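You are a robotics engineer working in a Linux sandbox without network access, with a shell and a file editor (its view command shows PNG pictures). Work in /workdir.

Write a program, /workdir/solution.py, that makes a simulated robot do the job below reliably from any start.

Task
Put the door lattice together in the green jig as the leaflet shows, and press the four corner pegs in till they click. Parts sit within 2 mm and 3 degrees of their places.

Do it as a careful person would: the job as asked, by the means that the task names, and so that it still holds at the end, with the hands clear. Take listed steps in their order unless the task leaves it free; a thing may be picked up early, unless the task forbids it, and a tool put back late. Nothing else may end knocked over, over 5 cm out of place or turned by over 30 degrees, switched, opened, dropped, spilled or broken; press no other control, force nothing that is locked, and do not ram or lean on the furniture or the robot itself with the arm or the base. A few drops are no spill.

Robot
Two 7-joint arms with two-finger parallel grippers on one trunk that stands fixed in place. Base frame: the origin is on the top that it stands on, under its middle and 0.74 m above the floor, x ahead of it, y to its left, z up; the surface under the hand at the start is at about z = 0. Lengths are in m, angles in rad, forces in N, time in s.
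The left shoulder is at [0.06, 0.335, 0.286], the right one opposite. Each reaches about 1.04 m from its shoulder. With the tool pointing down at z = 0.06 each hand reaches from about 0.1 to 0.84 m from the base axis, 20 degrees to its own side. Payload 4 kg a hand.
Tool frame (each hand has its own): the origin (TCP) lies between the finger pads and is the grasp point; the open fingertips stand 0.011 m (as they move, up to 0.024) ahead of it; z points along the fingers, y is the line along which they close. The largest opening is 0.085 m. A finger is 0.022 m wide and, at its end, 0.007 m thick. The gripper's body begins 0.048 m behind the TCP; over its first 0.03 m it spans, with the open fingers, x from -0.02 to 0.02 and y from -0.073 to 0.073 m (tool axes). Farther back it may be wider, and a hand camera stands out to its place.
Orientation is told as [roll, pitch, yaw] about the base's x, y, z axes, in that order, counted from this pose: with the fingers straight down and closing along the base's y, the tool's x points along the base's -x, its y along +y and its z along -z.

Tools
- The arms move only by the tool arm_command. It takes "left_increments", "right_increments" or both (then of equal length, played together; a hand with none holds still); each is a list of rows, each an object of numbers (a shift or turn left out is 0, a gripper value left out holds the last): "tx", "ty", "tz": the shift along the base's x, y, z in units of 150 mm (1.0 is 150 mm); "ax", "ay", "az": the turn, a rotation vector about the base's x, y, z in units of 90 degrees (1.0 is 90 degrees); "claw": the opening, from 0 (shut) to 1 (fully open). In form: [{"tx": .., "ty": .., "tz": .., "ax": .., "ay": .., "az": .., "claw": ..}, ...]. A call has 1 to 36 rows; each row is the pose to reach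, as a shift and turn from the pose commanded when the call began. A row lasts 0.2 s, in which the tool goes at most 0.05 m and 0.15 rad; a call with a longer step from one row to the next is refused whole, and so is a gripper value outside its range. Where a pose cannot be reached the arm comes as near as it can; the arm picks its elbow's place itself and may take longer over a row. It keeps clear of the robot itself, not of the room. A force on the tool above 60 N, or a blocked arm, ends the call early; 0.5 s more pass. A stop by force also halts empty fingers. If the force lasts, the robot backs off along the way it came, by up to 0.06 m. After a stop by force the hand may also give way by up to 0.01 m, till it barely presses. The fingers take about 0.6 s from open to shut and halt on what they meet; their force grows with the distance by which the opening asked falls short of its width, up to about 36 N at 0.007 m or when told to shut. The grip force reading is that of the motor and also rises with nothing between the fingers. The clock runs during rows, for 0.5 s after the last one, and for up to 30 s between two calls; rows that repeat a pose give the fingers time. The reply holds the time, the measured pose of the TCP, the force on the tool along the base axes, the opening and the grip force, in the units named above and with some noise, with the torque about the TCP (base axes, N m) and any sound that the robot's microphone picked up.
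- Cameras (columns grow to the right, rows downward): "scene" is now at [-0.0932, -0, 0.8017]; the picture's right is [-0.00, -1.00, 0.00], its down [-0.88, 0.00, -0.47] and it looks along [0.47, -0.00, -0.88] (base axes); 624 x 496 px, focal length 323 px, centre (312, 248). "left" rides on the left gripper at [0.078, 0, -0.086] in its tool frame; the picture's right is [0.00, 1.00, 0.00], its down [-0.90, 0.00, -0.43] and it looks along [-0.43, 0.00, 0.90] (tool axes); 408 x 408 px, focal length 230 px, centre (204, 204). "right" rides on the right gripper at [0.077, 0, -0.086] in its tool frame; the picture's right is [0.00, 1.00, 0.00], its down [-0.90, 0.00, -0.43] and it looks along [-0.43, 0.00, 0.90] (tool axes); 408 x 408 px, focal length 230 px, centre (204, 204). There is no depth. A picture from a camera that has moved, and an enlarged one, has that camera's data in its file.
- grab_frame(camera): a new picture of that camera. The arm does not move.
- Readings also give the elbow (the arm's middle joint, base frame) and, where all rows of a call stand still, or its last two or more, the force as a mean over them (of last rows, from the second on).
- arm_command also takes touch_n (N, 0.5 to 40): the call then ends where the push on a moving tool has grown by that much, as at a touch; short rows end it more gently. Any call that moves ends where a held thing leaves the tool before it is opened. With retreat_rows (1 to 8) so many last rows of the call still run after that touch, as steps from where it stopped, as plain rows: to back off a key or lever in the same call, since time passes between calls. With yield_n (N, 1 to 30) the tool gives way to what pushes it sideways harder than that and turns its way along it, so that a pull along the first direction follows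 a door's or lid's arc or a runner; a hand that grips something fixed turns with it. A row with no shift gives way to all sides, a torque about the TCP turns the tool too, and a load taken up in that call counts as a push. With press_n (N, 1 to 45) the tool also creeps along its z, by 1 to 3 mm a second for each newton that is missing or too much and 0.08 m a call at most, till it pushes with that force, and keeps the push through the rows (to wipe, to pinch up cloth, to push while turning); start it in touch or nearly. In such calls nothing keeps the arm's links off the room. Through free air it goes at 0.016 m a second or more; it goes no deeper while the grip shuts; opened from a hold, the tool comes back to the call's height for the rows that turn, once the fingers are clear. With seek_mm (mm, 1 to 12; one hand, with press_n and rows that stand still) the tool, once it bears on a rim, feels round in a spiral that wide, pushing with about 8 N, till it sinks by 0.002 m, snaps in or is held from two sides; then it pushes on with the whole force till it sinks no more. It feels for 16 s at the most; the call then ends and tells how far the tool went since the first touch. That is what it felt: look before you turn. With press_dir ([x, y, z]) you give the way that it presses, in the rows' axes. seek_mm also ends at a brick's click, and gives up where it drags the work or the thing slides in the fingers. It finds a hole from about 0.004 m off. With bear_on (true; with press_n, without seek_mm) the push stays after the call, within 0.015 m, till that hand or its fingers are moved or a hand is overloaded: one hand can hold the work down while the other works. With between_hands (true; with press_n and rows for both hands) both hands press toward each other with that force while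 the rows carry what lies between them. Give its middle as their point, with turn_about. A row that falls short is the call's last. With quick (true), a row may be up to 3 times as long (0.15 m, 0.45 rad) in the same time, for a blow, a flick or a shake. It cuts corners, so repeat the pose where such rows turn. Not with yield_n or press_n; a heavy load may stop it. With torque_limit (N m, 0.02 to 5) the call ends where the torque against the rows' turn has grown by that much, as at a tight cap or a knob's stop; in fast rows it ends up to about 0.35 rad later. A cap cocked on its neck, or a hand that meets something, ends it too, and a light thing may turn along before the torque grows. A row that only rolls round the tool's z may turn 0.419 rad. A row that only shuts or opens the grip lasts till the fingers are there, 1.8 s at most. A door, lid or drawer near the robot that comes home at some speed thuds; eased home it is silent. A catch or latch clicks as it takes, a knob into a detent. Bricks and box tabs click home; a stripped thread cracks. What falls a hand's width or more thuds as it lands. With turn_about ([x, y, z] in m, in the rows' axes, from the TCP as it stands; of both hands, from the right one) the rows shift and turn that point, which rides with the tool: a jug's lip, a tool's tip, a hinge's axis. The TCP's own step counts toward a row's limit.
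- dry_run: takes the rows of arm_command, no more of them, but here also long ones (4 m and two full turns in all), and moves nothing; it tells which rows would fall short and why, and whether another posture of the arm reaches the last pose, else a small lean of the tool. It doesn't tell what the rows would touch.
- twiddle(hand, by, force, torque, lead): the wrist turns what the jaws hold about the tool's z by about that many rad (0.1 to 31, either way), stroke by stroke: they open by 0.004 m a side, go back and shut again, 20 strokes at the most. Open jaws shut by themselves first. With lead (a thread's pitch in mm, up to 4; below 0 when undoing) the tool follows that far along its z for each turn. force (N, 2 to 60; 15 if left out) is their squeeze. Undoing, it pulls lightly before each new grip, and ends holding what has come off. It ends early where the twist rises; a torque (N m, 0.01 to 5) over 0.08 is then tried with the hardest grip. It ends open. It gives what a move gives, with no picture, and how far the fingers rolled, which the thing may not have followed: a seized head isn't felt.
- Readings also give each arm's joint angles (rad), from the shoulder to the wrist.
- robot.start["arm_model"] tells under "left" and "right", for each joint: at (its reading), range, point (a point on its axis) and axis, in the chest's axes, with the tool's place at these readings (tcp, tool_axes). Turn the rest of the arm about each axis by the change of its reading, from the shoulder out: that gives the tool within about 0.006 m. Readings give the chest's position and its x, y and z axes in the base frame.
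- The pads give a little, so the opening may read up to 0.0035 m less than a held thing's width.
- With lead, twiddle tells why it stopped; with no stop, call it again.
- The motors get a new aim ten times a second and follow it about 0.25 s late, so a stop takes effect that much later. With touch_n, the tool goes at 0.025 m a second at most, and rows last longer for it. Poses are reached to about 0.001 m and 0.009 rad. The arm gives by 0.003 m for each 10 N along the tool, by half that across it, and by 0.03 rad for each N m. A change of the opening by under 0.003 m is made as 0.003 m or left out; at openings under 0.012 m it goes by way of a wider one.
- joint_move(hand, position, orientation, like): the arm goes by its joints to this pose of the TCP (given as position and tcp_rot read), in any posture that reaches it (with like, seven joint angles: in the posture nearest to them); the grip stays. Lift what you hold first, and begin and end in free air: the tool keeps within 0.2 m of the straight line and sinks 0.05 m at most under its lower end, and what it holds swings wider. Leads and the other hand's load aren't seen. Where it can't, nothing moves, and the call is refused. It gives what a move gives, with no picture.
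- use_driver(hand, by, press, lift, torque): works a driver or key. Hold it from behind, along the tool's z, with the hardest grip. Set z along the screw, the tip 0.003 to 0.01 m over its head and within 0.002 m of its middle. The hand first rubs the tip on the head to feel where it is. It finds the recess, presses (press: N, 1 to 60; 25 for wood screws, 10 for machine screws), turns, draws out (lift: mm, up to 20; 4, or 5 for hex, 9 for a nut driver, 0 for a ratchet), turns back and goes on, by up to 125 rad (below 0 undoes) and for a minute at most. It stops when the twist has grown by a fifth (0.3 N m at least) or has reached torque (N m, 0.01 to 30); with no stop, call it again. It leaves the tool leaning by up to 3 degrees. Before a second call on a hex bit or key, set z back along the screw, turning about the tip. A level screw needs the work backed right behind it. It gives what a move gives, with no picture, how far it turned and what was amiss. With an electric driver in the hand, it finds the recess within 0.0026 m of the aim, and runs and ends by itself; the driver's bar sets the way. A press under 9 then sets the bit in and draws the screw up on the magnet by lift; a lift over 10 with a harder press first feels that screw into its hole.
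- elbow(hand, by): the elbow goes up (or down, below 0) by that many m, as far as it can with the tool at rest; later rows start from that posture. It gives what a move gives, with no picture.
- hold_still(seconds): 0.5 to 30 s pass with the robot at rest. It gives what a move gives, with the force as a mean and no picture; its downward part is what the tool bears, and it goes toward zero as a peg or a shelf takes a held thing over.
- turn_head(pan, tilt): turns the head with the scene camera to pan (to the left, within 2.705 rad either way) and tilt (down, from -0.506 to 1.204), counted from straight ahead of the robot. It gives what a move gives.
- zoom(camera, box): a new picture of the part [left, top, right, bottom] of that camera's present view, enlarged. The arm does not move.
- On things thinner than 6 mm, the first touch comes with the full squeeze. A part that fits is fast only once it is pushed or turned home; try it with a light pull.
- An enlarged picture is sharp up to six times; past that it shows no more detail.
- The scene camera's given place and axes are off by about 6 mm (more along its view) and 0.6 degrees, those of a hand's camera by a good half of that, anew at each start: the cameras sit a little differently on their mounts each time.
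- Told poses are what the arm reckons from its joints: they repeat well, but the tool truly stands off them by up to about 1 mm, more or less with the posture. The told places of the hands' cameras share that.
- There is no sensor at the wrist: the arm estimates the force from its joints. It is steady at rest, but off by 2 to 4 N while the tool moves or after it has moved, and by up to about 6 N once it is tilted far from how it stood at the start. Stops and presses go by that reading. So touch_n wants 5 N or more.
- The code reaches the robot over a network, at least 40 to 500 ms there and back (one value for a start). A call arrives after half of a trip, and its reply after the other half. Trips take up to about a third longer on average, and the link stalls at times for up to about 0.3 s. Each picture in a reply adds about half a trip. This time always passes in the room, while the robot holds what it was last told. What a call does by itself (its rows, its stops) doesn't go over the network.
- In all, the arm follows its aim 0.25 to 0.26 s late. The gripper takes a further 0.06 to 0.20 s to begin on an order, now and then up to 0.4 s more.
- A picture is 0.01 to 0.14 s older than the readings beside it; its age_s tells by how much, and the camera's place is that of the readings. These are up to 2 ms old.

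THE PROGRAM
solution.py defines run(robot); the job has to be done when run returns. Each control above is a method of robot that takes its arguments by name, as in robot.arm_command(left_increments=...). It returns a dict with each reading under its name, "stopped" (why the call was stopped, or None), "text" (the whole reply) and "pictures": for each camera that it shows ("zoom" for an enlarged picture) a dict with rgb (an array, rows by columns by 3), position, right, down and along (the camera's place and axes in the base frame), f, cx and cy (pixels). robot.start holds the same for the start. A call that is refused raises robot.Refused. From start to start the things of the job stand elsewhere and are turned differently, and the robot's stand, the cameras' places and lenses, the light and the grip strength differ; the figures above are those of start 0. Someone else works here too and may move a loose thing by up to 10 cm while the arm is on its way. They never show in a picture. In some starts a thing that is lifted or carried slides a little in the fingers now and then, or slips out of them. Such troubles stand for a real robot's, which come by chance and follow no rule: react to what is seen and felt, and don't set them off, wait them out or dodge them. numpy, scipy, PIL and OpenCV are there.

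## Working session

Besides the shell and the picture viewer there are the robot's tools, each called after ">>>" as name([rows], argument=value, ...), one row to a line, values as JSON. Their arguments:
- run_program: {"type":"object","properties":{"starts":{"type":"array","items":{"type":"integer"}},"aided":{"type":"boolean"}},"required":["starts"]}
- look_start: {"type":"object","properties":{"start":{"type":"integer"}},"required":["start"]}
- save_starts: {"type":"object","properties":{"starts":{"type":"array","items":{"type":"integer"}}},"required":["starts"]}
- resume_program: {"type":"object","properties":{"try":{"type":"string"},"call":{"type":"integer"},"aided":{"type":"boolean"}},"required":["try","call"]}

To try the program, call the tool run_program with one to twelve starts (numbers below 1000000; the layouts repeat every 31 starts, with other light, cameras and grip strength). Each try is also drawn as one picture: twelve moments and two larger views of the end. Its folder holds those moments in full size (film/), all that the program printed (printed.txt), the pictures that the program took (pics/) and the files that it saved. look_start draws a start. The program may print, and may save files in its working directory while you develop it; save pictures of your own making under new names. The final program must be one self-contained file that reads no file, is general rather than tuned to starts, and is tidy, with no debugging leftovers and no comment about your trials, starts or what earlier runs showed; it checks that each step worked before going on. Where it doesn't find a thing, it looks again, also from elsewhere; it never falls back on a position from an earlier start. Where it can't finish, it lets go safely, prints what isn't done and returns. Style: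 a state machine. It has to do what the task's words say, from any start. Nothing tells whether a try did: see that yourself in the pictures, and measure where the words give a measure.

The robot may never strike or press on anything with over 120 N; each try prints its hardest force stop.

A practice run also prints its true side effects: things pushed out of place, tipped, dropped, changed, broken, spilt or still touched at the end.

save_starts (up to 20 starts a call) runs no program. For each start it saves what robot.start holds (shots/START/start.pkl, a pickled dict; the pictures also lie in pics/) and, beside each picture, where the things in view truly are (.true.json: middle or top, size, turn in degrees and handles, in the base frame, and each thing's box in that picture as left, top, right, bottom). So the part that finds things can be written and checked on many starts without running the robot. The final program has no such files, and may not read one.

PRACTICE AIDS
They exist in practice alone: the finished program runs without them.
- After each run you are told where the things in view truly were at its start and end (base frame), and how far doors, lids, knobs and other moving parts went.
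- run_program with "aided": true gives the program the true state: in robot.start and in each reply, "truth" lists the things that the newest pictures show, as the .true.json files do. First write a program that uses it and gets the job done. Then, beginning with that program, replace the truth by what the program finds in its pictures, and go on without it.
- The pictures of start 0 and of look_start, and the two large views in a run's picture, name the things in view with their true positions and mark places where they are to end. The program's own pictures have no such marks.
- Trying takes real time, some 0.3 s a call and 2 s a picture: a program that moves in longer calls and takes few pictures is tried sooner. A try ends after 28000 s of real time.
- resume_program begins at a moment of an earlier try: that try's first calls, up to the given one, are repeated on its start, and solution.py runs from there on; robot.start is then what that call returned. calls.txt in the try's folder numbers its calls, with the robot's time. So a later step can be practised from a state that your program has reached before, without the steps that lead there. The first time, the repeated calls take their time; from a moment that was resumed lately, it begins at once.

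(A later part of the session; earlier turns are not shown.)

```bash
cd /workdir && cat src/h_job.py
```

```text
# ---------------------------------------------------------------- the job

MOST_TRIES = 20
HEAD_POSES = ((0.0, 1.086), (0.0, 0.9), (0.35, 1.0), (-0.35, 1.0))
CALIBRATION_POSES = ((200, 0, 0.1, 0.22), (110, 20, 0.12, 0.2), (20, 0, -0.06, 0.22), (60, 0, -0.08, 0.12))
SEARCH_SPOTS = [np.array([x, side * y, 0]) for x, y in ((0.2, 0.5), (0.42, 0.45), (0.5, 0.15), (0.2, 0.17), (0.02, 0.55))
                for side in (-1, 1)]


class Job:
    """The state machine: each state is a method that returns the next state, or None at the end."""

    def __init__(self, robot):
        self.rig = Rig(robot)
        self.arm, self.bench, self.setup = self.rig.arms[0], None, self.prepare
        self.errand = self.deliver = self.place = self.goal = self.gripped = None
        self.first_views, self.confirmed, self.suspects, self.searches = [], [], [], None
        self.tries = self.presses = 0

    def run(self):
        state = self.prepare
        state = load_state(self) or state  #DEV
        while state:
            log('STATE', state.__name__, 't %.0f' % self.rig.readings['t'], 'tries', self.tries)  #DEV
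            try:
                state = state()
            except (Trouble, self.rig.robot.Refused) as trouble:
                print(f"Setback: {trouble}")
                log('TROUBLE', trouble)  #DEV
                self.suspects += getattr(trouble, "spots", [])
                self.tries += 1
                state = self.recover if self.tries <= MOST_TRIES else self.finish

    # -- moves and looks

    def park(self, arm):
        if apart(arm.tool, arm.parking) > 0.02:
            self.travel(arm, arm.parking, FULL_GAP, alone=False)
            if abs(arm.read("joint angles")[2]) > 0.3:
                arm.repose(arm.parking)

    def travel(self, arm, goal, gap=None, alone=True):
        """Take a hand to a pose in free air; if it is to work alone, the other one is parked first."""
        if alone:
            self.park(self.rig.other(arm))
        poses = route(arm, goal, self.bench)
        dev_drop(self, arm, poses)  #DEV
        stopped = arm.play(poses, gap) if poses else "no way leads there"
        log('   travel', arm.name, goal[:3, 3] * 1000, angles_of(goal) / DEG, len(poses or []), 'miss %.1f' % (apart(arm.tool, goal) * 1000), stopped)  #DEV
        if stopped or apart(arm.tool, goal) > 4 * MM:
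            arm.mishaps.append(goal)
            raise Trouble(f"the {arm.name} hand did not get to its pose ({stopped or 'out of reach'})")

    def look(self, points, offsets, yaw, first=None):
        """A picture of the points by a hand that can see them all, as a list that is empty if neither can."""
        first = first or self.arm
        for arm in (first, self.rig.other(first)):
            for tool in itertools.islice(vantages(arm, points, offsets, yaw, self.bench.walls), 6):
                self.park(self.rig.other(arm))
                if route(arm, tool, self.bench):
                    self.travel(arm, tool, FULL_GAP)
                    return [arm.view()]
        return []

    def look_at_patch(self, spot, half, offsets):
        arm = max(self.rig.arms, key=lambda arm: arm.side * spot[1])
        patch = [(spot[0] + dx, spot[1] + dy, 0) for dx in (-half, half) for dy in (-half, half)]
        return self.look(patch, np.array(offsets), arm.side * 150 * DEG, arm)

    def sight_lattice(self, points, across):
        """Views of points of the lattice from two sides, each with the jig's pose in it."""
        sightings = []
        for side in (1, -1):
            for view in self.look(points, [0.2 * UP + side * 0.11 * across], angles_of(self.arm.tool)[0]):
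                if self.bench.locate_jig(view):
                    sightings.append((view, self.bench.jig))
        return sightings

    def tool_goal(self, lift=0.0):
        return shifted(self.bench.jig @ self.goal @ inverse(self.arm.held.pose), UP * lift)

    def easiest(self, goals):
        """The goal to which the working hand can bring what it holds most easily, or None."""
        arm = self.arm
        return best_goal(arm, arm.tool, arm.held, arm.gap, goals, self.bench.everything)[1]

    def measure_held(self, view):
        """Fit the held part to a view from its hand. False if it has slid too far to go on with."""
        arm, start = self.arm, self.gripped
        into = inverse(view.eye) @ arm.tool
        sight = Sight(view, start.body, lambda values: into @ moved(start.pose, values), self.bench.built)
        free = fit([sight], [4 * MM, 1.5 * MM, 3 * MM, 0.01, 0.06, 0.015], (8 * MM, 4 * MM, 2 * MM, MM))
        spread = [MM, 1.5 * MM, MM, 0.01, 0.04, 0.01] if start.kind == "peg" else [4 * MM, 1.5 * MM, 0.4 * MM, 0.005, 0.005, 0.015]
        result = fit([sight], spread, (6 * MM, 3 * MM, 1.5 * MM, 0.8 * MM))
        log('   free', free.values * 1000, free.doubt * 1000, '%.2f' % free.support, free.count)  #DEV
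        log('   held', result.values * 1000, result.doubt * 1000, '%.2f' % result.support, result.count)  #DEV
        slid = abs(free.values[2]) > 4 * MM or abs(free.values[4]) > (0.15 if start.kind == "peg" else 0.06)
        arm.held = Thing(start.kind, moved(start.pose, free.values if slid else result.values))
        show(view, arm.load, 'held')  #DEV
        return not slid and result.support > 0.6 and result.doubt[0] < MM

    def on_top(self, point):
        """The easiest pose with the shut fingertips on a point."""
        yaw = angles_of(self.arm.tool)[0]
        tools = {turn: stance(point + UP * tip_reach(0), yaw + turn * DEG) for turn in (0, 30, -30, 60, -60, 90, -90, 180)}
        return tools[min(tools, key=lambda turn: self.arm.effort(tools[turn]) + abs(turn) / 200)]

    def tops(self, place):
        """The points at which a part that is in its place can be pressed."""
        part = place.seen_from(self.bench.jig)
        return [part.middle + UP * PEG_HEAD * MM] if part.kind == "peg" else part.spine(-0.044, 2) + UP * HEIGHT / 2 * MM

    def press_down(self, place, forces):
        """Press a part with the shut fingertips, with one force after the other till it clicks."""
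        arm, clicks = self.arm, self.rig.clicks
        for point in self.tops(place):
            tool = self.on_top(point)
            self.travel(arm, shifted(tool, UP * 0.02), 0.0)
            for force in forces:
                if self.rig.clicks == clicks:
                    above = arm.lower(shifted(tool, -0.03 * UP), force, 0.003) - 0.03
                    log('   press', force, above * 1000, (arm.tool[:3, 3] - tool[:3, 3]) * 1000, arm.read('contact_force'), self.rig.clicks)  #DEV
            arm.line(shifted(tool, UP * 0.045))

    def succeed(self):
        self.tries, self.searches = 0, None
        for arm in self.rig.arms:
            arm.mishaps.clear()
        return self.choose

    # -- states: getting to know the table

    def prepare(self):
        """Clear the head's view, and find the jig and the leaflet."""
        for arm in self.rig.arms:
            arm.repose(arm.parking)
        for pan, tilt in HEAD_POSES:
            self.rig.call("turn_head", pan=pan, tilt=tilt)
            self.first_views = self.rig.scene_views()
            learn_table_colour(self.first_views)
            jig = find_jig(self.first_views)
            leaflet = jig is not None and find_leaflet(self.first_views, jig)
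            if leaflet:
                self.bench, self.setup = Bench(jig, self.rig.posts + [leaflet]), self.calibrate
                return self.calibrate
        raise Trouble("the jig and the leaflet were not found")

    def calibrate(self):
        """Learn from the jig how each camera sits on its mount."""
        bench = self.bench
        for arm in self.rig.arms:
            views = []
            for yaw, tilt, aside, height in CALIBRATION_POSES:
                tool = stance(bench.jig[:3, 3] + [0, arm.side * aside, height], arm.side * yaw * DEG, tilt * DEG)
                self.park(self.rig.other(arm))
                if route(arm, tool, bench):
                    self.travel(arm, tool, FULL_GAP)
                    views.append(arm.view())
            if len(views) < 2:
                raise Trouble(f"the {arm.name} hand cannot get over the jig")
            learn_table_colour(views)
            jig, result = calibrate(views, bench.jig)
            log('   calib', jig[:3, 3] * 1000, '%.4f' % heading(jig), result.values[:6] * 1000, result.doubt * 1000, result.support)  #DEV
            if result.support < 0.5:
                raise Trouble(f"the {arm.name} camera does not show the jig clearly")
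            bench.jig = jig
        calibrate(self.first_views, bench.jig, hold_jig=True)
        bench.update(self.first_views)
        log('   loose', *map(desc, bench.loose))  #DEV
        self.setup = None
        return self.choose

    def survey(self):
        """Look over the whole table from the head."""
        for arm in self.rig.arms:
            self.park(arm)
        views = self.rig.scene_views()
        self.bench.update(views)
        self.confirmed = []
        log('   loose', *map(desc, self.bench.loose))  #DEV
        for view in views: show(view, self.bench.loose, 'survey')  #DEV
        return self.choose

    def search(self):
        """A part is missing: look from the head, then with the hands at one patch of the table after the other."""
        if self.searches is None:
            self.searches = [(spot, False) for spot in SEARCH_SPOTS] + [(spot, True) for spot in [self.bench.jig[:3, 3]] + SEARCH_SPOTS]
            return self.survey
        if not self.searches:
            print(f"No {NAMES[self.bench.open_places()[0].kind]} was found that can be taken.")
            return self.finish
        spot, from_all_sides = self.searches.pop(0)
        if from_all_sides:
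            self.suspects.append(spot)
            return self.comb
        views = self.look_at_patch(spot, 0.1, [(0.05, 0, 0.3), (0.15, 0, 0.3)])
        self.confirmed = self.bench.update(views) if views else []
        log('   seen', *map(desc, self.confirmed))  #DEV
        for view in views: show(view, self.bench.loose, 'search')  #DEV
        return self.choose

    def comb(self):
        """Look from four sides at a spot where a part may lie astray."""
        bench, spot = self.bench, self.suspects.pop(0)
        views = [view for dx, dy in ((1, 0), (0, 1), (-1, 0), (0, -1))
                 for view in self.look_at_patch(spot, 0.11, [(0.1 * dx, 0.11 * dy, 0.27)])]
        if len(views) > 1:
            bench.track(views)
            self.confirmed = find_astray(views, spot, bench.everything)
            bench.loose += self.confirmed
            log('   astray', spot * 1000, len(views), *map(desc, self.confirmed))  #DEV
            for view in views: show(view, bench.loose, 'comb')  #DEV
            self.suspects = [other for other in self.suspects if not self.confirmed and math.dist(other[:2], spot[:2]) > 0.08]
        return self.choose

    # -- states: fetching a part

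    def ways_to_fetch(self, parts, places):
        """Errands, each with the state that follows the grip, that bring a part in: straight, or by way of the table."""
        bench, arms = self.bench, self.rig.arms
        ways = [(errand, self.carry) for thing in parts if (errand := errand_into(bench, arms, thing, places))]
        if not any(errand.cost < 3 for errand, _ in ways):
            for thing in parts:
                if errand := best_errand(bench, arms, thing, handy_goals(bench, arms, thing, places)):
                    errand.cost += 2.5
                    ways.append((errand, self.lay_down))
        return ways

    def ways_to_turn(self, bars, place):
        """Errands that turn a bar which has the wrong side up by passing it from hand to hand."""
        ways = []
        for bar, arm in itertools.product(bars, self.rig.arms):
            if not right_way_up(bar, place):
                if errand := best_errand(self.bench, [arm], bar, goals_to_pass(self.bench, arm, bar, place)):
                    errand.cost += 4 * abs(bar.pose[2, 2])
                    ways.append((errand, self.hand_over))
        return ways

    def choose(self):
        """Pick the next part, the hand and the grasp. Whatever lies astray is dealt with first."""
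        save_state(self)  #DEV
        bench, strays = self.bench, self.bench.strays
        places = [place for k, place in enumerate(bench.open_places()) if k == 0 or place.kind == "peg"]
        if self.tries > MOST_TRIES:
            return self.finish
        if self.suspects:
            return self.comb
        if strays:
            ways = self.ways_to_fetch(strays, places) if len(strays) == 1 else []
            if not ways and (errand := best_errand(bench, self.rig.arms, strays[0], goals_on_table(bench, strays[0]))):
                ways = [(errand, self.lay_down)]
        elif places:
            parts = [thing for thing in bench.loose if thing.kind == places[0].kind]
            ways = self.ways_to_fetch(parts, places)
            if not ways and (len(parts) >= bench.wanted.count(places[0].kind) or self.searches == []):
                ways = self.ways_to_turn(parts, places[0])
        else:
            return self.inspect
        if not ways:
            return self.open_up if strays else self.search
        self.errand, self.deliver = min(ways, key=lambda way: way[0].cost - (way[0].thing in self.confirmed))
        self.arm, self.place = self.errand.arm, self.errand.place
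        log('   errand', self.arm.name, desc(self.errand.thing), self.deliver.__name__, self.place and self.place.middle * 1000, 'cost %.2f open %.0f' % (self.errand.cost, self.errand.opening * 1000), angles_of(self.errand.grasp.tool) / DEG, (inverse(self.errand.grasp.tool) @ self.errand.thing.pose)[:3, 3] * 1000)  #DEV
        return self.take if self.errand.thing in self.confirmed else self.approach

    def open_up(self):
        """The fingers have no room round a stray: have a lattice bar beside it taken out, or leave it be."""
        bench, stray = self.bench, self.bench.strays[0]
        bars, bare = [place for place in bench.filled if place in bench.steps[3] + bench.steps[4]], copy.copy(bench)
        bare.filled = [place for place in bench.filled if place not in bars]
        if bars and best_errand(bare, self.rig.arms, stray, goals_on_table(bench, stray)):
            bar = min(bars, key=lambda bar: (bar.kind == "pale", clearance(stray.corners, [bar.seen_from(bench.jig)], 1.0)))
            bench.filled.remove(bar)
            bench.loose.append(bar.seen_from(bench.jig))
        else:
            print(f"A {NAMES[stray.kind]} lies where it cannot be taken.")
            bench.loose.remove(stray)
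            bench.walls.append(stray)
        return self.choose

    def approach(self):
        """Look at the chosen part and its neighbours, a bar from its side."""
        self.tries += 1
        thing = self.errand.thing
        aside = np.cross(UP, thing.pose[:3, 0]) * 0.1 if thing.kind in BARS else flat(0, 0, 0, self.tries)[:3, 0] * 0.02
        height = UP * (0.24 + 0.03 * (self.tries % 3))
        views = self.look(thing.spine(0.015), [height + aside, height - aside], angles_of(self.errand.grasp.tool)[0])
        self.confirmed = self.bench.update(views) if views else [thing]
        if thing.aloft and not any(other.aloft for other in self.confirmed):
            self.suspects.append(thing.middle)
        log('   seen', *map(desc, self.confirmed))  #DEV
        for view in views: show(view, self.bench.loose, 'approach')  #DEV
        return self.choose

    def take(self):
        """Look once more from just above the part, go down round it and grip it."""
        arm, errand, thing, self.confirmed = self.arm, self.errand, self.errand.thing, []
        others = [other for other in self.bench.everything if other is not thing]
        up = thing.upward if thing.kind in BARS else UP
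        self.travel(arm, shifted(errand.grasp.tool, up * 0.03), errand.opening)
        view = arm.view(thing.corners)
        fresh, result = follow(thing, [view], others)
        log('   pre', result.values * 1000, result.doubt * 1000, '%.2f' % result.support, result.count)  #DEV
        show(view, [fresh], 'take')  #DEV
        if result.support < 0.6 or (self.place and result.doubt[:2].max() > MM):
            return self.approach
        tool = fresh.pose @ inverse(thing.pose) @ errand.grasp.tool
        arm.settle(shifted(tool, up * 0.018), 0.5 * MM)
        above = arm.lower(tool, 10)
        log('   down', above * 1000, apart(arm.tool, tool) * 1000, arm.read('contact_force'))  #DEV
        if above < 2 * MM and arm.take(fresh, errand.grasp.width, errand.opening):
            self.bench.loose.remove(thing)
            self.gripped = arm.held
            return self.deliver
        arm.mishaps.append(tool)
        arm.rise(0.04)
        return self.approach

    def hand_over(self):
        """Hold the bar out aslant, and have the other hand take it by its other two faces."""
        bench, giver, taker = self.bench, self.arm, self.rig.other(self.arm)
        goal = self.easiest(goals_to_pass(bench, giver, giver.upright_load, bench.open_places()[0]))
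        if goal is None:
            return self.lay_down
        self.travel(giver, goal @ inverse(giver.held.pose))
        grasp = grasp_to_take_over(taker, giver.load[0], giver.tool, bench.everything)
        if grasp is None:
            return self.lay_down
        opening = grasp.width + PASSING_PLAY
        self.travel(taker, grasp.tool @ pose((0, 0, -0.05)), opening, alone=False)
        view = taker.view()
        bar, result = refine(giver.load[0], [view], giver.outfit[:1], [5 * MM, 2 * MM, 2 * MM, 0.01, 0.04, 0.04], 9 * MM)
        log('   pass', result.values * 1000, result.doubt * 1000, '%.2f' % result.support, result.count)  #DEV
        show(view, [bar], 'pass')  #DEV
        tool = bar.pose @ inverse(giver.load[0].pose) @ grasp.tool
        if result.support > 0.5 and not taker.line(tool, 0.008, touch_n=12) and taker.take(bar, grasp.width, opening):
            giver.let_go(giver.gap + PASSING_PLAY)
            giver.back_off(0.06)
            self.arm = taker
        else:
            taker.back_off(0.06)
        return self.lay_down

    def lay_down(self):
        """Lay the held part on a free spot of the table, to take it afresh from there."""
        arm, bench, thing = self.arm, self.bench, self.arm.upright_load
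        goal = self.easiest(handy_goals(bench, self.rig.arms, thing, bench.open_places()))
        if goal is None:
            goal = self.easiest([goal for goal in goals_on_table(bench, thing) if goal[0, 3] > 0.27])
        if goal is None:
            raise Trouble("there is no free spot on the table")
        tool = goal @ inverse(arm.held.pose)
        self.travel(arm, shifted(tool, UP * 0.03))
        above = arm.lower(shifted(tool, -4 * MM * UP), 7)
        log('   laid', above * 1000, arm.read('contact_force'))  #DEV
        bench.loose.append(Thing(thing.kind, goal))
        arm.let_go(arm.gap + 2 * RELEASE)
        arm.rise(0.04)
        if above > 0.012:
            self.suspects.append(goal[:3, 3])
        return self.choose

    # -- states: putting a part in

    def carry(self):
        """Bring the part high over its place, and see how it and the jig stand to the hand's camera."""
        arm, bench, place = self.arm, self.bench, self.place
        goal = self.easiest([bench.jig @ goal for goal in goals_in_jig(place)])
        if goal is None:
            return self.lay_down
        self.goal = inverse(bench.jig) @ goal
        self.travel(arm, self.tool_goal(0.065 if place.kind in BARS else 0.045))
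        view = arm.view() if place.kind in BARS else self.view_of_hole()
        if not self.measure_held(view):
            return self.lay_down
        bench.locate_jig(view, arm.load, mark=bench.stile_under(place) if place.kind == "peg" else None)
        return self.seat if place.kind in BARS else self.insert

    def seat(self):
        """Aim from just above the place, lower the bar into its notches and let go."""
        arm = self.arm
        if hand_room(self.tool_goal(), arm.gap + RELEASE, self.bench.built) < MM:
            return self.lay_down
        arm.settle(self.tool_goal(0.026), MM)
        view = arm.view()
        if not self.measure_held(view):
            return self.lay_down
        self.bench.locate_jig(view, arm.load, 0.25)
        arm.settle(self.tool_goal(0.022))
        for sway in (0.8 * MM, 1.4 * MM, 2 * MM, 0):
            above = arm.lower(self.tool_goal(-3 * MM), 12) - 3 * MM
            log('   seat', above * 1000, (arm.tool[:3, 3] - self.tool_goal()[:3, 3]) * 1000, arm.read('contact_force'), arm.read('wrist_torque'))  #DEV
            if above < 1.5 * MM or not sway:
                break
            # The bar rides on a chamfer: circle with a light push till it slips in.
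            arm.play([shifted(self.tool_goal(above - 4 * MM), sway * flat(0, 0, 0, turn)[:3, 0])
                      for turn in np.arange(12) * 60 * DEG] + [self.tool_goal(above - 2 * MM)])
        if above > 4 * MM:
            arm.rise(0.04)
            raise Trouble(f"a {NAMES[self.place.kind]} does not go into its place", [arm.load[0].middle])
        arm.let_go(arm.gap + RELEASE)
        self.bench.filled.append(self.place)
        self.presses = 0
        arm.rise(0.04)
        return self.check

    def check(self):
        """See from both sides that the bar lies flush in its place; press it down if it stands proud."""
        place, placed = self.place, self.place.seen_from(self.bench.jig)
        aside, proud = self.bench.measure(place, self.sight_lattice(placed.spine(0.01), np.cross(UP, placed.pose[:3, 0])))
        if aside < 2.5 * MM and proud < (2.2 if self.presses else 1.5) * MM:
            return self.succeed()
        if aside < 2.5 * MM and proud < 0.01 and self.presses < 2:
            self.presses += 1
            self.press_down(place, [10 + 10 * self.presses])
            return self.check
        self.bench.filled.remove(place)
        raise Trouble(f"a {NAMES[place.kind]} does not lie in its place", [placed.middle])

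    def view_of_hole(self):
        parts = self.arm.load + [self.place.seen_from(self.bench.jig)]
        return self.arm.view(np.vstack([part.corners for part in parts]))

    def insert(self):
        """Aim the peg's tip at its hole, start it in and let go."""
        arm, bench = self.arm, self.bench

        def depth():
            return PEG_START - (arm.tool[2, 3] - self.tool_goal()[2, 3])

        arm.settle(self.tool_goal(PEG_START + 0.014), 0.5 * MM)
        bench.locate_jig(self.view_of_hole(), arm.load, 0.5, bench.stile_under(self.place))
        arm.settle(self.tool_goal(PEG_START + 3 * MM))
        arm.lower(self.tool_goal(), 7, 0.003)
        log('   insert', depth() * 1000, (arm.tool[:3, 3] - self.tool_goal()[:3, 3]) * 1000, arm.read('contact_force'))  #DEV
        if depth() < 2 * MM:
            arm.play([arm.tool] * 3, press_n=8, seek_mm=3, press_dir=[0, 0, -1])
            log('   seek', depth() * 1000, arm.rig.readings['stopped'])  #DEV
        for force in (12, 18):
            if 2 * MM < depth() < 6 * MM:
                arm.lower(shifted(arm.tool, UP * (depth() - PEG_START - 4 * MM)), force, 0.002)
                log('   deeper', depth() * 1000, (arm.tool[:3, 3] - self.tool_goal()[:3, 3]) * 1000, arm.read('contact_force'))  #DEV
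        if depth() < 4 * MM:
            arm.rise(0.03)
            raise Trouble("a peg does not go into its hole")
        arm.let_go(arm.gap + RELEASE)
        bench.filled.append(self.place)
        arm.rise(0.04)
        return self.press_peg

    def press_peg(self):
        """Press the peg, harder and harder, till it clicks and is seen to be home."""
        arm, bench, place, clicks = self.arm, self.bench, self.place, self.rig.clicks
        self.travel(arm, shifted(self.on_top(self.tops(place)[0]), UP * 0.045), 0.0)
        for forces in ((14, 28, 40), (40, None), ()):
            view = self.view_of_hole()
            bench.locate_jig(view, mark=bench.stile_under(place))
            aside, proud = bench.measure(place, [(view, bench.jig)])
            if proud < 1.8 * MM and (self.rig.clicks > clicks or not forces):
                return self.succeed()
            if aside > 2.5 * MM or not forces:
                break
            self.press_down(place, forces)
        bench.filled.remove(place)
        raise Trouble("a peg is not home in its hole", self.tops(place))

    # -- states: mishaps and the end

    def recover(self):
        """Get the hands clear and empty, and look again."""
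        for arm in self.rig.arms:
            if arm.tool[2, 3] < 0.09:
                arm.rise(0.04)
            if arm.held:
                self.arm = arm
                return self.lay_down
        return self.setup or (self.comb if self.suspects else self.survey)

    def faults(self):
        """The filled places whose parts are not seen to be home, from four sides."""
        jig = self.bench.jig
        corners = carry(jig, [(x, y, 0.03) for x in (-0.14, 0.14) for y in (-0.11, 0.11)])
        sightings = self.sight_lattice(corners, jig[:3, 0]) + self.sight_lattice(corners, jig[:3, 1])
        return [place for place in self.bench.filled if max(self.bench.measure(place, sightings)) > 2.2 * MM]

    def inspect(self):
        """Look over the finished lattice, and press down what stands proud."""
        faults = self.faults()
        for place in faults:
            self.press_down(place, [30])
        for place in faults and self.faults():
            self.bench.filled.remove(place)
        return self.finish

    def finish(self):
        """Let go safely, clear the hands, and tell what is not done."""
        for arm in sorted(self.rig.arms, key=lambda arm: not arm.held):
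            with contextlib.suppress(Trouble, self.rig.robot.Refused):
                if arm.held:
                    arm.lower(shifted(arm.tool, -UP * (arm.load[0].corners[:, 2].min() + 3 * MM)), 7)
                    arm.let_go(arm.gap + RELEASE)
                    arm.rise(0.05)
                if self.bench:
                    self.park(arm)
        wanted = (self.bench or Bench(None, [])).wanted
        if wanted:
            print("Not in place:", ", ".join(f"{wanted.count(kind)} x {NAMES[kind]}" for kind in dict.fromkeys(wanted)))
        else:
            print("The lattice is together and its pegs are home.")
        self.rig.scene_views()  #DEV


def run(robot):
    robot = dev_wrap(robot)  #DEV
    Job(robot).run()
```

```bash
cd /workdir && cat src/e_arm.py src/f_bench.py
```

```text
# ---------------------------------------------------------------- arms

TOOL_DOWN = np.diag([-1.0, 1.0, -1.0])
FULL_GAP = 85.3 * MM
UPPER_ARM, FOREARM, WRIST_TO_TCP = 0.4208, 0.3144, 0.3095


class Trouble(Exception):
    """A step cannot be done as things stand. spots are where a part may now lie astray."""

    def __init__(self, text, spots=()):
        super().__init__(text)
        self.spots = list(spots)


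def stance(xyz, yaw, tilt=0.0, roll=0.0):
    """A tool pose. The camera is on the side behind the yaw; a tilt above 0 raises it over the fingers."""
    T = pose(xyz)
    T[:3, :3] = Rotation.from_euler("xyz", [roll, tilt, yaw]).as_matrix() @ TOOL_DOWN
    return T


def angles_of(tool):
    """Yaw, tilt and roll of a tool pose."""
    return Rotation.from_matrix(tool[:3, :3] @ TOOL_DOWN).as_euler("xyz")[::-1]


def apart(a, b):
    """How far two poses are apart, counting a turn as the shift that it makes 0.1 m from the axis."""
    return max(np.linalg.norm(a[:3, 3] - b[:3, 3]), 0.1 * np.linalg.norm(a[:3, :3] - b[:3, :3]) / math.sqrt(2))


def eased(count):
    t = np.arange(1, count + 1) / count
    return 0.5 * t + 0.25 * (1 - np.cos(math.pi * t))


def straight(start, goal, step, turn_step=0.11):
    """Poses on the straight way from start to goal, starting and ending gently."""
    shift, turn = goal[:3, 3] - start[:3, 3], turn_of(goal @ inverse(start))
    count = int(max(np.linalg.norm(shift) / step, np.linalg.norm(turn) / turn_step)) + 1
    out = []
    for t in eased(count):
        T = pose(turn=turn * t) @ start
        T[:3, 3] = start[:3, 3] + shift * t
        out.append(T)
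    return out


class Arm:
    """One arm: where it can reach, and its moves."""

    def __init__(self, rig, name):
        self.rig, self.name = rig, name
        self.side = 1 if name == "left" else -1
        first = rig.robot.start["arm_model"][name]["point"][0]
        self.shoulder = np.array(rig.readings["chest position"]) + [first[0], first[1], 0]
        self.parking = stance(self.shoulder + [0.04, self.side * 0.325, -0.025], math.pi)
        self.camera = Camera()
        self.lens = View(rig.robot.start["pictures"][name], self.camera)
        self.mount = inverse(self.tool) @ self.lens.told
        self.held, self.mishaps = None, []

    def read(self, what):
        return self.rig.readings[f"{self.name}_{what}"]

    @property
    def tool(self):
        roll, tilt, yaw = self.read("tcp_rot")
        return stance(self.read("position"), yaw, tilt, roll)

    @property
    def gap(self):
        return self.read("finger_gap")

    def posture(self, tool):
        """With the elbow up: the wrist's distance from the shoulder, and the last three joints' angles."""
        along = tool[:3, 2]
        to_wrist = tool[:3, 3] - WRIST_TO_TCP * along - self.shoulder
        span = np.linalg.norm(to_wrist)
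        normal = unit(np.cross(UP, to_wrist))
        cos = np.clip((span ** 2 + FOREARM ** 2 - UPPER_ARM ** 2) / (2 * span * FOREARM), -1, 1)
        forearm = (cos * to_wrist + math.sqrt(1 - cos ** 2) * np.cross(normal, to_wrist)) / span
        hinge = unit(np.cross(forearm, along))
        swing = math.atan2(np.cross(normal, hinge) @ forearm, normal @ hinge)
        twist = math.atan2(np.cross(-hinge, tool[:3, 1]) @ along, -hinge @ tool[:3, 1])
        return span, swing, math.acos(np.clip(forearm @ along, -1, 1)), twist

    def joints(self, tool):
        """The seven joint angles for a pose, with the elbow up."""
        span, swing, bend, twist = self.posture(tool)
        x, y, z = tool[:3, 3] - WRIST_TO_TCP * tool[:3, 2] - self.shoulder
        lift = math.acos(np.clip((span ** 2 + UPPER_ARM ** 2 - FOREARM ** 2) / (2 * span * UPPER_ARM), -1, 1))
        fold = math.acos(np.clip((span ** 2 - UPPER_ARM ** 2 - FOREARM ** 2) / (2 * UPPER_ARM * FOREARM), -1, 1))
        return [-self.side * math.atan2(y, x), math.atan2(math.hypot(x, y), z) - lift, 0.0, fold,
                self.side * swing, bend, self.side * twist]

    def repose(self, goal):
        """Go to a pose in free air by the joints, ending with the elbow up; failing that, on an arc."""
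        try:
            self.rig.call("joint_move", hand=self.name, position=[float(v) for v in goal[:3, 3]],
                          orientation=[float(v) for v in angles_of(goal)[::-1]], like=self.joints(goal))
        except self.rig.robot.Refused:
            self.play(self.swing(self.tool, goal, 0.035))

    def strain(self, tool):
        """0 for an easy pose; it grows near the joints' limits, the robot's body and past mishaps, up to inf."""
        span, swing, bend, twist = self.posture(tool)
        x, y, _ = tool[:3, 3] - WRIST_TO_TCP * tool[:3, 2] - self.shoulder
        inward = -self.side * math.atan2(y, x)
        from_twin = math.hypot(x, y + 2 * self.shoulder[1])
        spare = min((span - 0.255) / 0.05, (0.715 - span) / 0.06, (bend - 0.2) / 0.3, (1.95 - bend) / 0.3,
                    (2.0 - abs(swing)) / 0.8, (2.75 - abs(twist)) / 0.6, (1.3 - inward) / 0.4, (from_twin - 0.2) / 0.1)
        if spare < 0:
            return math.inf
        return max(0.0, 1 - spare) ** 2 + 2 * sum(apart(tool, T) < 0.02 for T in self.mishaps)

    def effort(self, tool):
        """The strain of working at a pose, to which the hand comes from above."""
        return max(self.strain(tool), self.strain(shifted(tool, 0.06 * UP)))

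    def swing(self, start, goal, step):
        """Poses from start to goal on an arc round the shoulder, turning the way that the wrist allows."""
        def polar(T):
            x, y, z = T[:3, 3] - [*self.shoulder[:2], 0]
            return np.array([math.hypot(x, y), math.atan2(y, x), z, *angles_of(T)])

        def between(a, b):
            length = max(np.linalg.norm([b[0] - a[0], (b[1] - a[1]) * max(a[0], b[0]), b[2] - a[2]]) / step,
                         np.abs(b[3:] - a[3:]).sum() / 0.11)
            return [stance((self.shoulder[0] + r * math.cos(az), self.shoulder[1] + r * math.sin(az), z), *turns)
                    for r, az, z, *turns in a + np.outer(eased(int(length) + 1), b - a)]

        def jump(poses):
            twists = [self.posture(T)[3] for T in [start] + poses]
            return np.abs(np.diff(twists)).max()

        a, b = polar(start), polar(goal)
        b[3] = a[3] + wrap(b[3] - a[3])
        short_way = between(a, b)
        if jump(short_way) < 2.5:
            return short_way
        b[3] -= math.copysign(2 * math.pi, b[3] - a[3])
        return min(short_way, between(a, b), key=jump)

    def sees(self, tool, points, gap):
        """Which points the camera would see from a tool pose."""
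        points = carry(inverse(tool), points)
        seen = carry(inverse(self.mount @ self.camera.correction), points)
        inside = self.lens.shows(self.lens.pixels(seen), 12)
        return inside & (gripper_body(round(gap / MM)).strike(self.mount[:3, 3], points) > 1)

    def view(self, points=None):
        """A picture from the hand; with points, one that is enlarged round them."""
        box = None
        if points is not None:
            size = self.lens.size[0]
            uv = self.lens.pixels(carry(inverse(self.tool @ self.mount @ self.camera.correction), points))
            half = np.clip(np.ptp(uv, axis=0).max() / 2 + 30, size / 6, size / 2)
            middle = np.clip((uv.min(axis=0) + uv.max(axis=0)) / 2, half, size - half)
            box = [*(middle - half), *(middle + half)]
        return self.rig.view(self.name, self.camera, box, [(gripper_body(round(self.gap / MM)), self.tool)])

    @property
    def load(self):
        """What the hand holds, as a list of things in the base frame."""
        return [self.held.seen_from(self.tool)] if self.held else []

    @property
    def upright_load(self):
        """The held thing as it would be turned with the hand straight down."""
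        return self.held.seen_from(stance((0, 0, 0), 0))

    @property
    def outfit(self):
        """The hand and what it holds, as things that may be in the other hand's way."""
        return [Thing("hand", self.tool)] + self.load

    def play(self, poses, gap=None, **options):
        """Move through the poses. Returns why the move was stopped, or None."""
        base = self.tool
        while poses:
            rows = []
            for T in poses[:36]:
                turn = turn_of(T @ inverse(base))
                if np.linalg.norm(turn) > 2.9:
                    break
                values = [*(T[:3, 3] - base[:3, 3]) / 0.15, *turn / (math.pi / 2)]
                rows.append(dict(zip(("tx", "ty", "tz", "ax", "ay", "az"), map(float, values))))
                if gap is not None:
                    rows[-1]["claw"] = float(np.clip(gap / FULL_GAP, 0, 1))
            before = self.load
            stopped = self.rig.call("arm_command", **{f"{self.name}_increments": rows}, **options)["stopped"]
            if self.held and self.gap < 2.5 * MM:
                last_seen, self.held = (self.load + before if stopped else before + self.load), None
                raise Trouble(f"a {NAMES[last_seen[0].kind]} slipped out of the fingers", [thing.middle for thing in last_seen])
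            if stopped:
                return stopped
            base, poses = poses[len(rows) - 1], poses[len(rows):]
        return None

    def line(self, goal, step=0.02, gap=None, **options):
        return self.play(straight(self.tool, goal, step) + [goal], gap, **options)

    def grip(self, gap):
        return self.play([self.tool] * 2, gap)

    def rise(self, by, gap=None):
        return self.line(shifted(self.tool, UP * by), gap=gap)

    def miss(self, goal):
        """How far the hand is from a pose, where height and lean count little."""
        shift, turn = goal[:3, 3] - self.tool[:3, 3], turn_of(goal @ inverse(self.tool))
        return max(np.linalg.norm(shift * [1, 1, 0.3]), np.linalg.norm(turn * [0.03, 0.03, 0.1]))

    def settle(self, goal, within=0.25 * MM):
        """Go to a pose close by, and correct what is left."""
        for slack in np.array([0, 0, 0.15, 0.3, 0.5]) * MM:
            if self.miss(goal) > within + slack and self.line(goal, 0.01):
                raise Trouble("the hand met something")
        if self.miss(goal) > 2 * MM:
            self.mishaps.append(goal)
            raise Trouble("the hand does not reach its pose")

    def back_off(self, by):
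        return self.line(self.tool @ pose((0, 0, -by)))

    def lower(self, goal, force, step=0.005):
        """Go down to a pose till the hand meets that force (None: the arm's own limit). Returns how far it stays above."""
        self.line(goal, step, **({"touch_n": force} if force else {}))
        return self.tool[2, 3] - goal[2, 3]

    def take(self, thing, width, opening):
        """Shut the fingers on a thing; open them again if they do not find its width."""
        self.grip(0)
        log('   grip', self.gap * 1000, self.read('grasp_force'), self.read('contact_force'))  #DEV
        if abs(self.gap - width + MM) < 3 * MM:
            self.held = thing.seen_from(inverse(self.tool))
        else:
            self.grip(opening)
        return self.held is not None

    def let_go(self, gap):
        self.held = None
        self.grip(gap)


class Rig:
    """The robot: its latest readings, its arms and its cameras."""

    def __init__(self, robot):
        self.robot, self.readings = robot, dict(robot.start)
        self.arms = [Arm(self, name) for name in ("left", "right")]
        self.posts = [Thing("trunk", np.eye(4))] + [Thing("post", flat(*arm.shoulder[:2])) for arm in self.arms]
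        self.camera, self.clicks = Camera(), 0

    def other(self, arm):
        return next(other for other in self.arms if other is not arm)

    def call(self, control, **arguments):
        reply = getattr(self.robot, control)(**arguments)
        self.readings.update(reply)
        self.clicks += any(line.startswith("heard") and ("snap" in line or "click" in line) for line in reply["text"].split("\n"))
        return reply

    def view(self, name, camera, box=None, blockers=()):
        if box is None:
            picture = self.robot.grab_frame(camera=name)["pictures"][name]
        else:
            picture = self.robot.zoom(camera=name, box=[float(v) for v in box])["pictures"]["zoom"]
        return View(picture, camera, [(post.body, post.pose) for post in self.posts] + list(blockers))

    def scene_views(self):
        """Enlarged pictures from the head that cover the table."""
        whole, views = self.view("scene", self.camera), []
        for xs in ((0.0, 0.34), (0.28, 0.66)):
            for ys in ((0.22, 0.68), (-0.24, 0.24), (-0.68, -0.22)):
                uv = np.clip(whole.project([(x, y, 0) for x in xs for y in ys]), 0, whole.size)
                if np.ptp(uv, axis=0).min() > 20:
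                    views.append(self.view("scene", self.camera, [*uv.min(axis=0), *uv.max(axis=0)]))
        return views


# ---------------------------------------------------------------- what is known of the table

def clearance(points, things, most=0.02):
    """The least distance from the points to the things, up to most."""
    least = most
    for thing in things:
        local = carry(inverse(thing.pose), points)
        near = np.maximum(thing.body.low - local, local - thing.body.high).max(axis=1) < least
        if near.any():
            least = min(least, thing.body.distance(local[near]).min())
    return least


def share_seen(points, views, others=()):
    return np.any([view.shows(view.project(points)) & ~view.hidden(points, others) for view in views], axis=0).mean()


def shown_well(thing, views, others):
    """Whether the views show a thing whole and, for a bar, far enough from the side to tell where its notches are."""
    across = np.cross(UP, thing.pose[:3, 0])
    aslant = [view for view in views if thing.kind not in BARS or abs(unit(view.eye[:3, 3] - thing.middle) @ across) > 0.2]
    ends = thing.spine(5 * MM if thing.kind in BARS else 0) + UP * 5 * MM
    return bool(aslant) and share_seen(ends, aslant, others) == 1


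class Bench:
    """The jig, the places in it that are filled, what lies loose, and what stands in the way."""

    def __init__(self, jig, walls):
        self.jig, self.walls = jig, walls
        self.steps, self.filled, self.loose = lattice_places(), [], []

    @property
    def built(self):
        return jig_things(self.jig) + [place.seen_from(self.jig) for place in self.filled]

    @property
    def everything(self):
        return self.walls + self.built + self.loose

    @property
    def strays(self):
        """The loose things that lie on the jig or on each other, the highest first."""
        return sorted((thing for thing in self.loose if thing.aloft), key=lambda thing: -thing.middle[2])

    @property
    def wanted(self):
        """The kinds of all the parts that are not in yet."""
        return [place.kind for step in self.steps for place in step if place not in self.filled]

    def open_places(self):
        """The empty places of the first step that is not complete."""
        for step in self.steps:
            places = [place for place in step if place not in self.filled]
            if places:
                return places
        return []

    def track(self, views):
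        """Follow the loose things that the views show, and forget those that have gone. Returns those that are there."""
        fixed, kept, there = self.walls + self.built, [], []
        for thing in self.loose:
            if share_seen(thing.spine(), views, fixed) < 0.3:
                kept.append(thing)
                continue
            fresh, result = follow(thing, views, fixed + [other for other in self.loose if other is not thing])
            if result.support > 0.55:
                there.append(fresh if result.doubt[:2].max() < MM else thing)
        self.loose = kept + there
        return there

    def update(self, views):
        """Bring the loose things up to date where the views show the table. Returns those that they show well."""
        fixed = self.walls + self.built
        tracked = [thing for thing in self.track(views) if shown_well(thing, views, fixed)]
        kept = [thing for thing in self.loose if thing.aloft or thing not in tracked]
        found = find_loose(views, fixed + kept)
        found += [thing for thing in tracked if not thing.aloft and clearance(thing.spine(-4 * MM), found) > 2 * MM]
        self.loose = kept + found
        return [thing for thing in self.loose if thing in tracked or (thing in found and shown_well(thing, views, fixed))]

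    def locate_jig(self, view, others=(), doubt=1.0, mark=None):
        """Fit the jig, or a part in it as a mark, to a view from a hand, so that its pose suits that camera there."""
        into, parts = inverse(view.eye), jig_things(np.eye(4)) + self.filled

        def sight(part):
            rest = [other.seen_from(self.jig) for other in parts if other is not part] + self.loose + list(others)
            return Sight(view, part.body, lambda values: into @ moved(self.jig, values) @ part.pose, rest)

        spread = doubt * np.array([2 * MM, 2 * MM, 0.7 * MM, 0.002, 0.002, 0.01])
        result = fit([sight(part) for part in ([mark] if mark else parts[:2])], spread, (5 * MM * doubt, 2 * MM, MM),
                     spread * [2, 2, 0, 0, 0, 0] if mark else None)
        log('   jig', result.values * 1000, result.doubt * 1000, '%.2f' % result.support, result.count)  #DEV
        if result.support > 0.5:
            seen = moved(self.jig, result.values)
            self.jig = flat(*seen[:3, 3], heading(seen))
        show(view, self.built + list(others), 'jig')  #DEV
        return result.support > 0.5

    def stile_under(self, place):
        return min((part for part in self.filled if part.kind == "stile"), key=lambda part: abs(part.middle[0] - place.middle[0]))

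    def measure(self, place, sightings):
        """How far the part of a place is off sideways and how far it stands proud (inf if it is not seen there).

        sightings are views, each with the jig's pose in it.
        """
        def sight(view, jig):
            into = inverse(view.eye) @ jig
            rest = [part.seen_from(jig) for part in jig_things(np.eye(4)) + self.filled if part is not place]
            return Sight(view, place.body, lambda values: into @ moved(start, values), rest + self.loose)

        if place.kind == "peg":
            start = shifted(place.pose, UP * 6 * MM)
            spread, search = [0.4 * MM, 0.4 * MM, 6 * MM, 0.03, 0.03, FIXED], [0, 0, 9 * MM, 0, 0, 0]
        else:
            start, tip = place.pose, np.abs(place.pose[1::-1, 0])
            spread, search = [2 * MM, 2 * MM, 4 * MM, *(0.003 + 0.03 * tip), 0.02], None
        result = fit([sight(*sighting) for sighting in sightings], spread, (8 * MM, 4 * MM, 2 * MM, MM), search)
        seen = Thing(place.kind, moved(start, result.values), result.support)
        log('   measure', place.kind, place.middle * 1000, (seen.spine(0, 2) - place.spine(0, 2)).ravel() * 1000, result.doubt * 1000, '%.2f' % result.support, result.count)  #DEV
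        for view, jig in sightings: show(view, [seen.seen_from(jig)], 'measure')  #DEV
        error = seen.spine(0, 2) - place.spine(0, 2)
        return (np.abs(error[:, :2]).max(), error[:, 2].max()) if result.support > 0.6 else (math.inf, math.inf)
```

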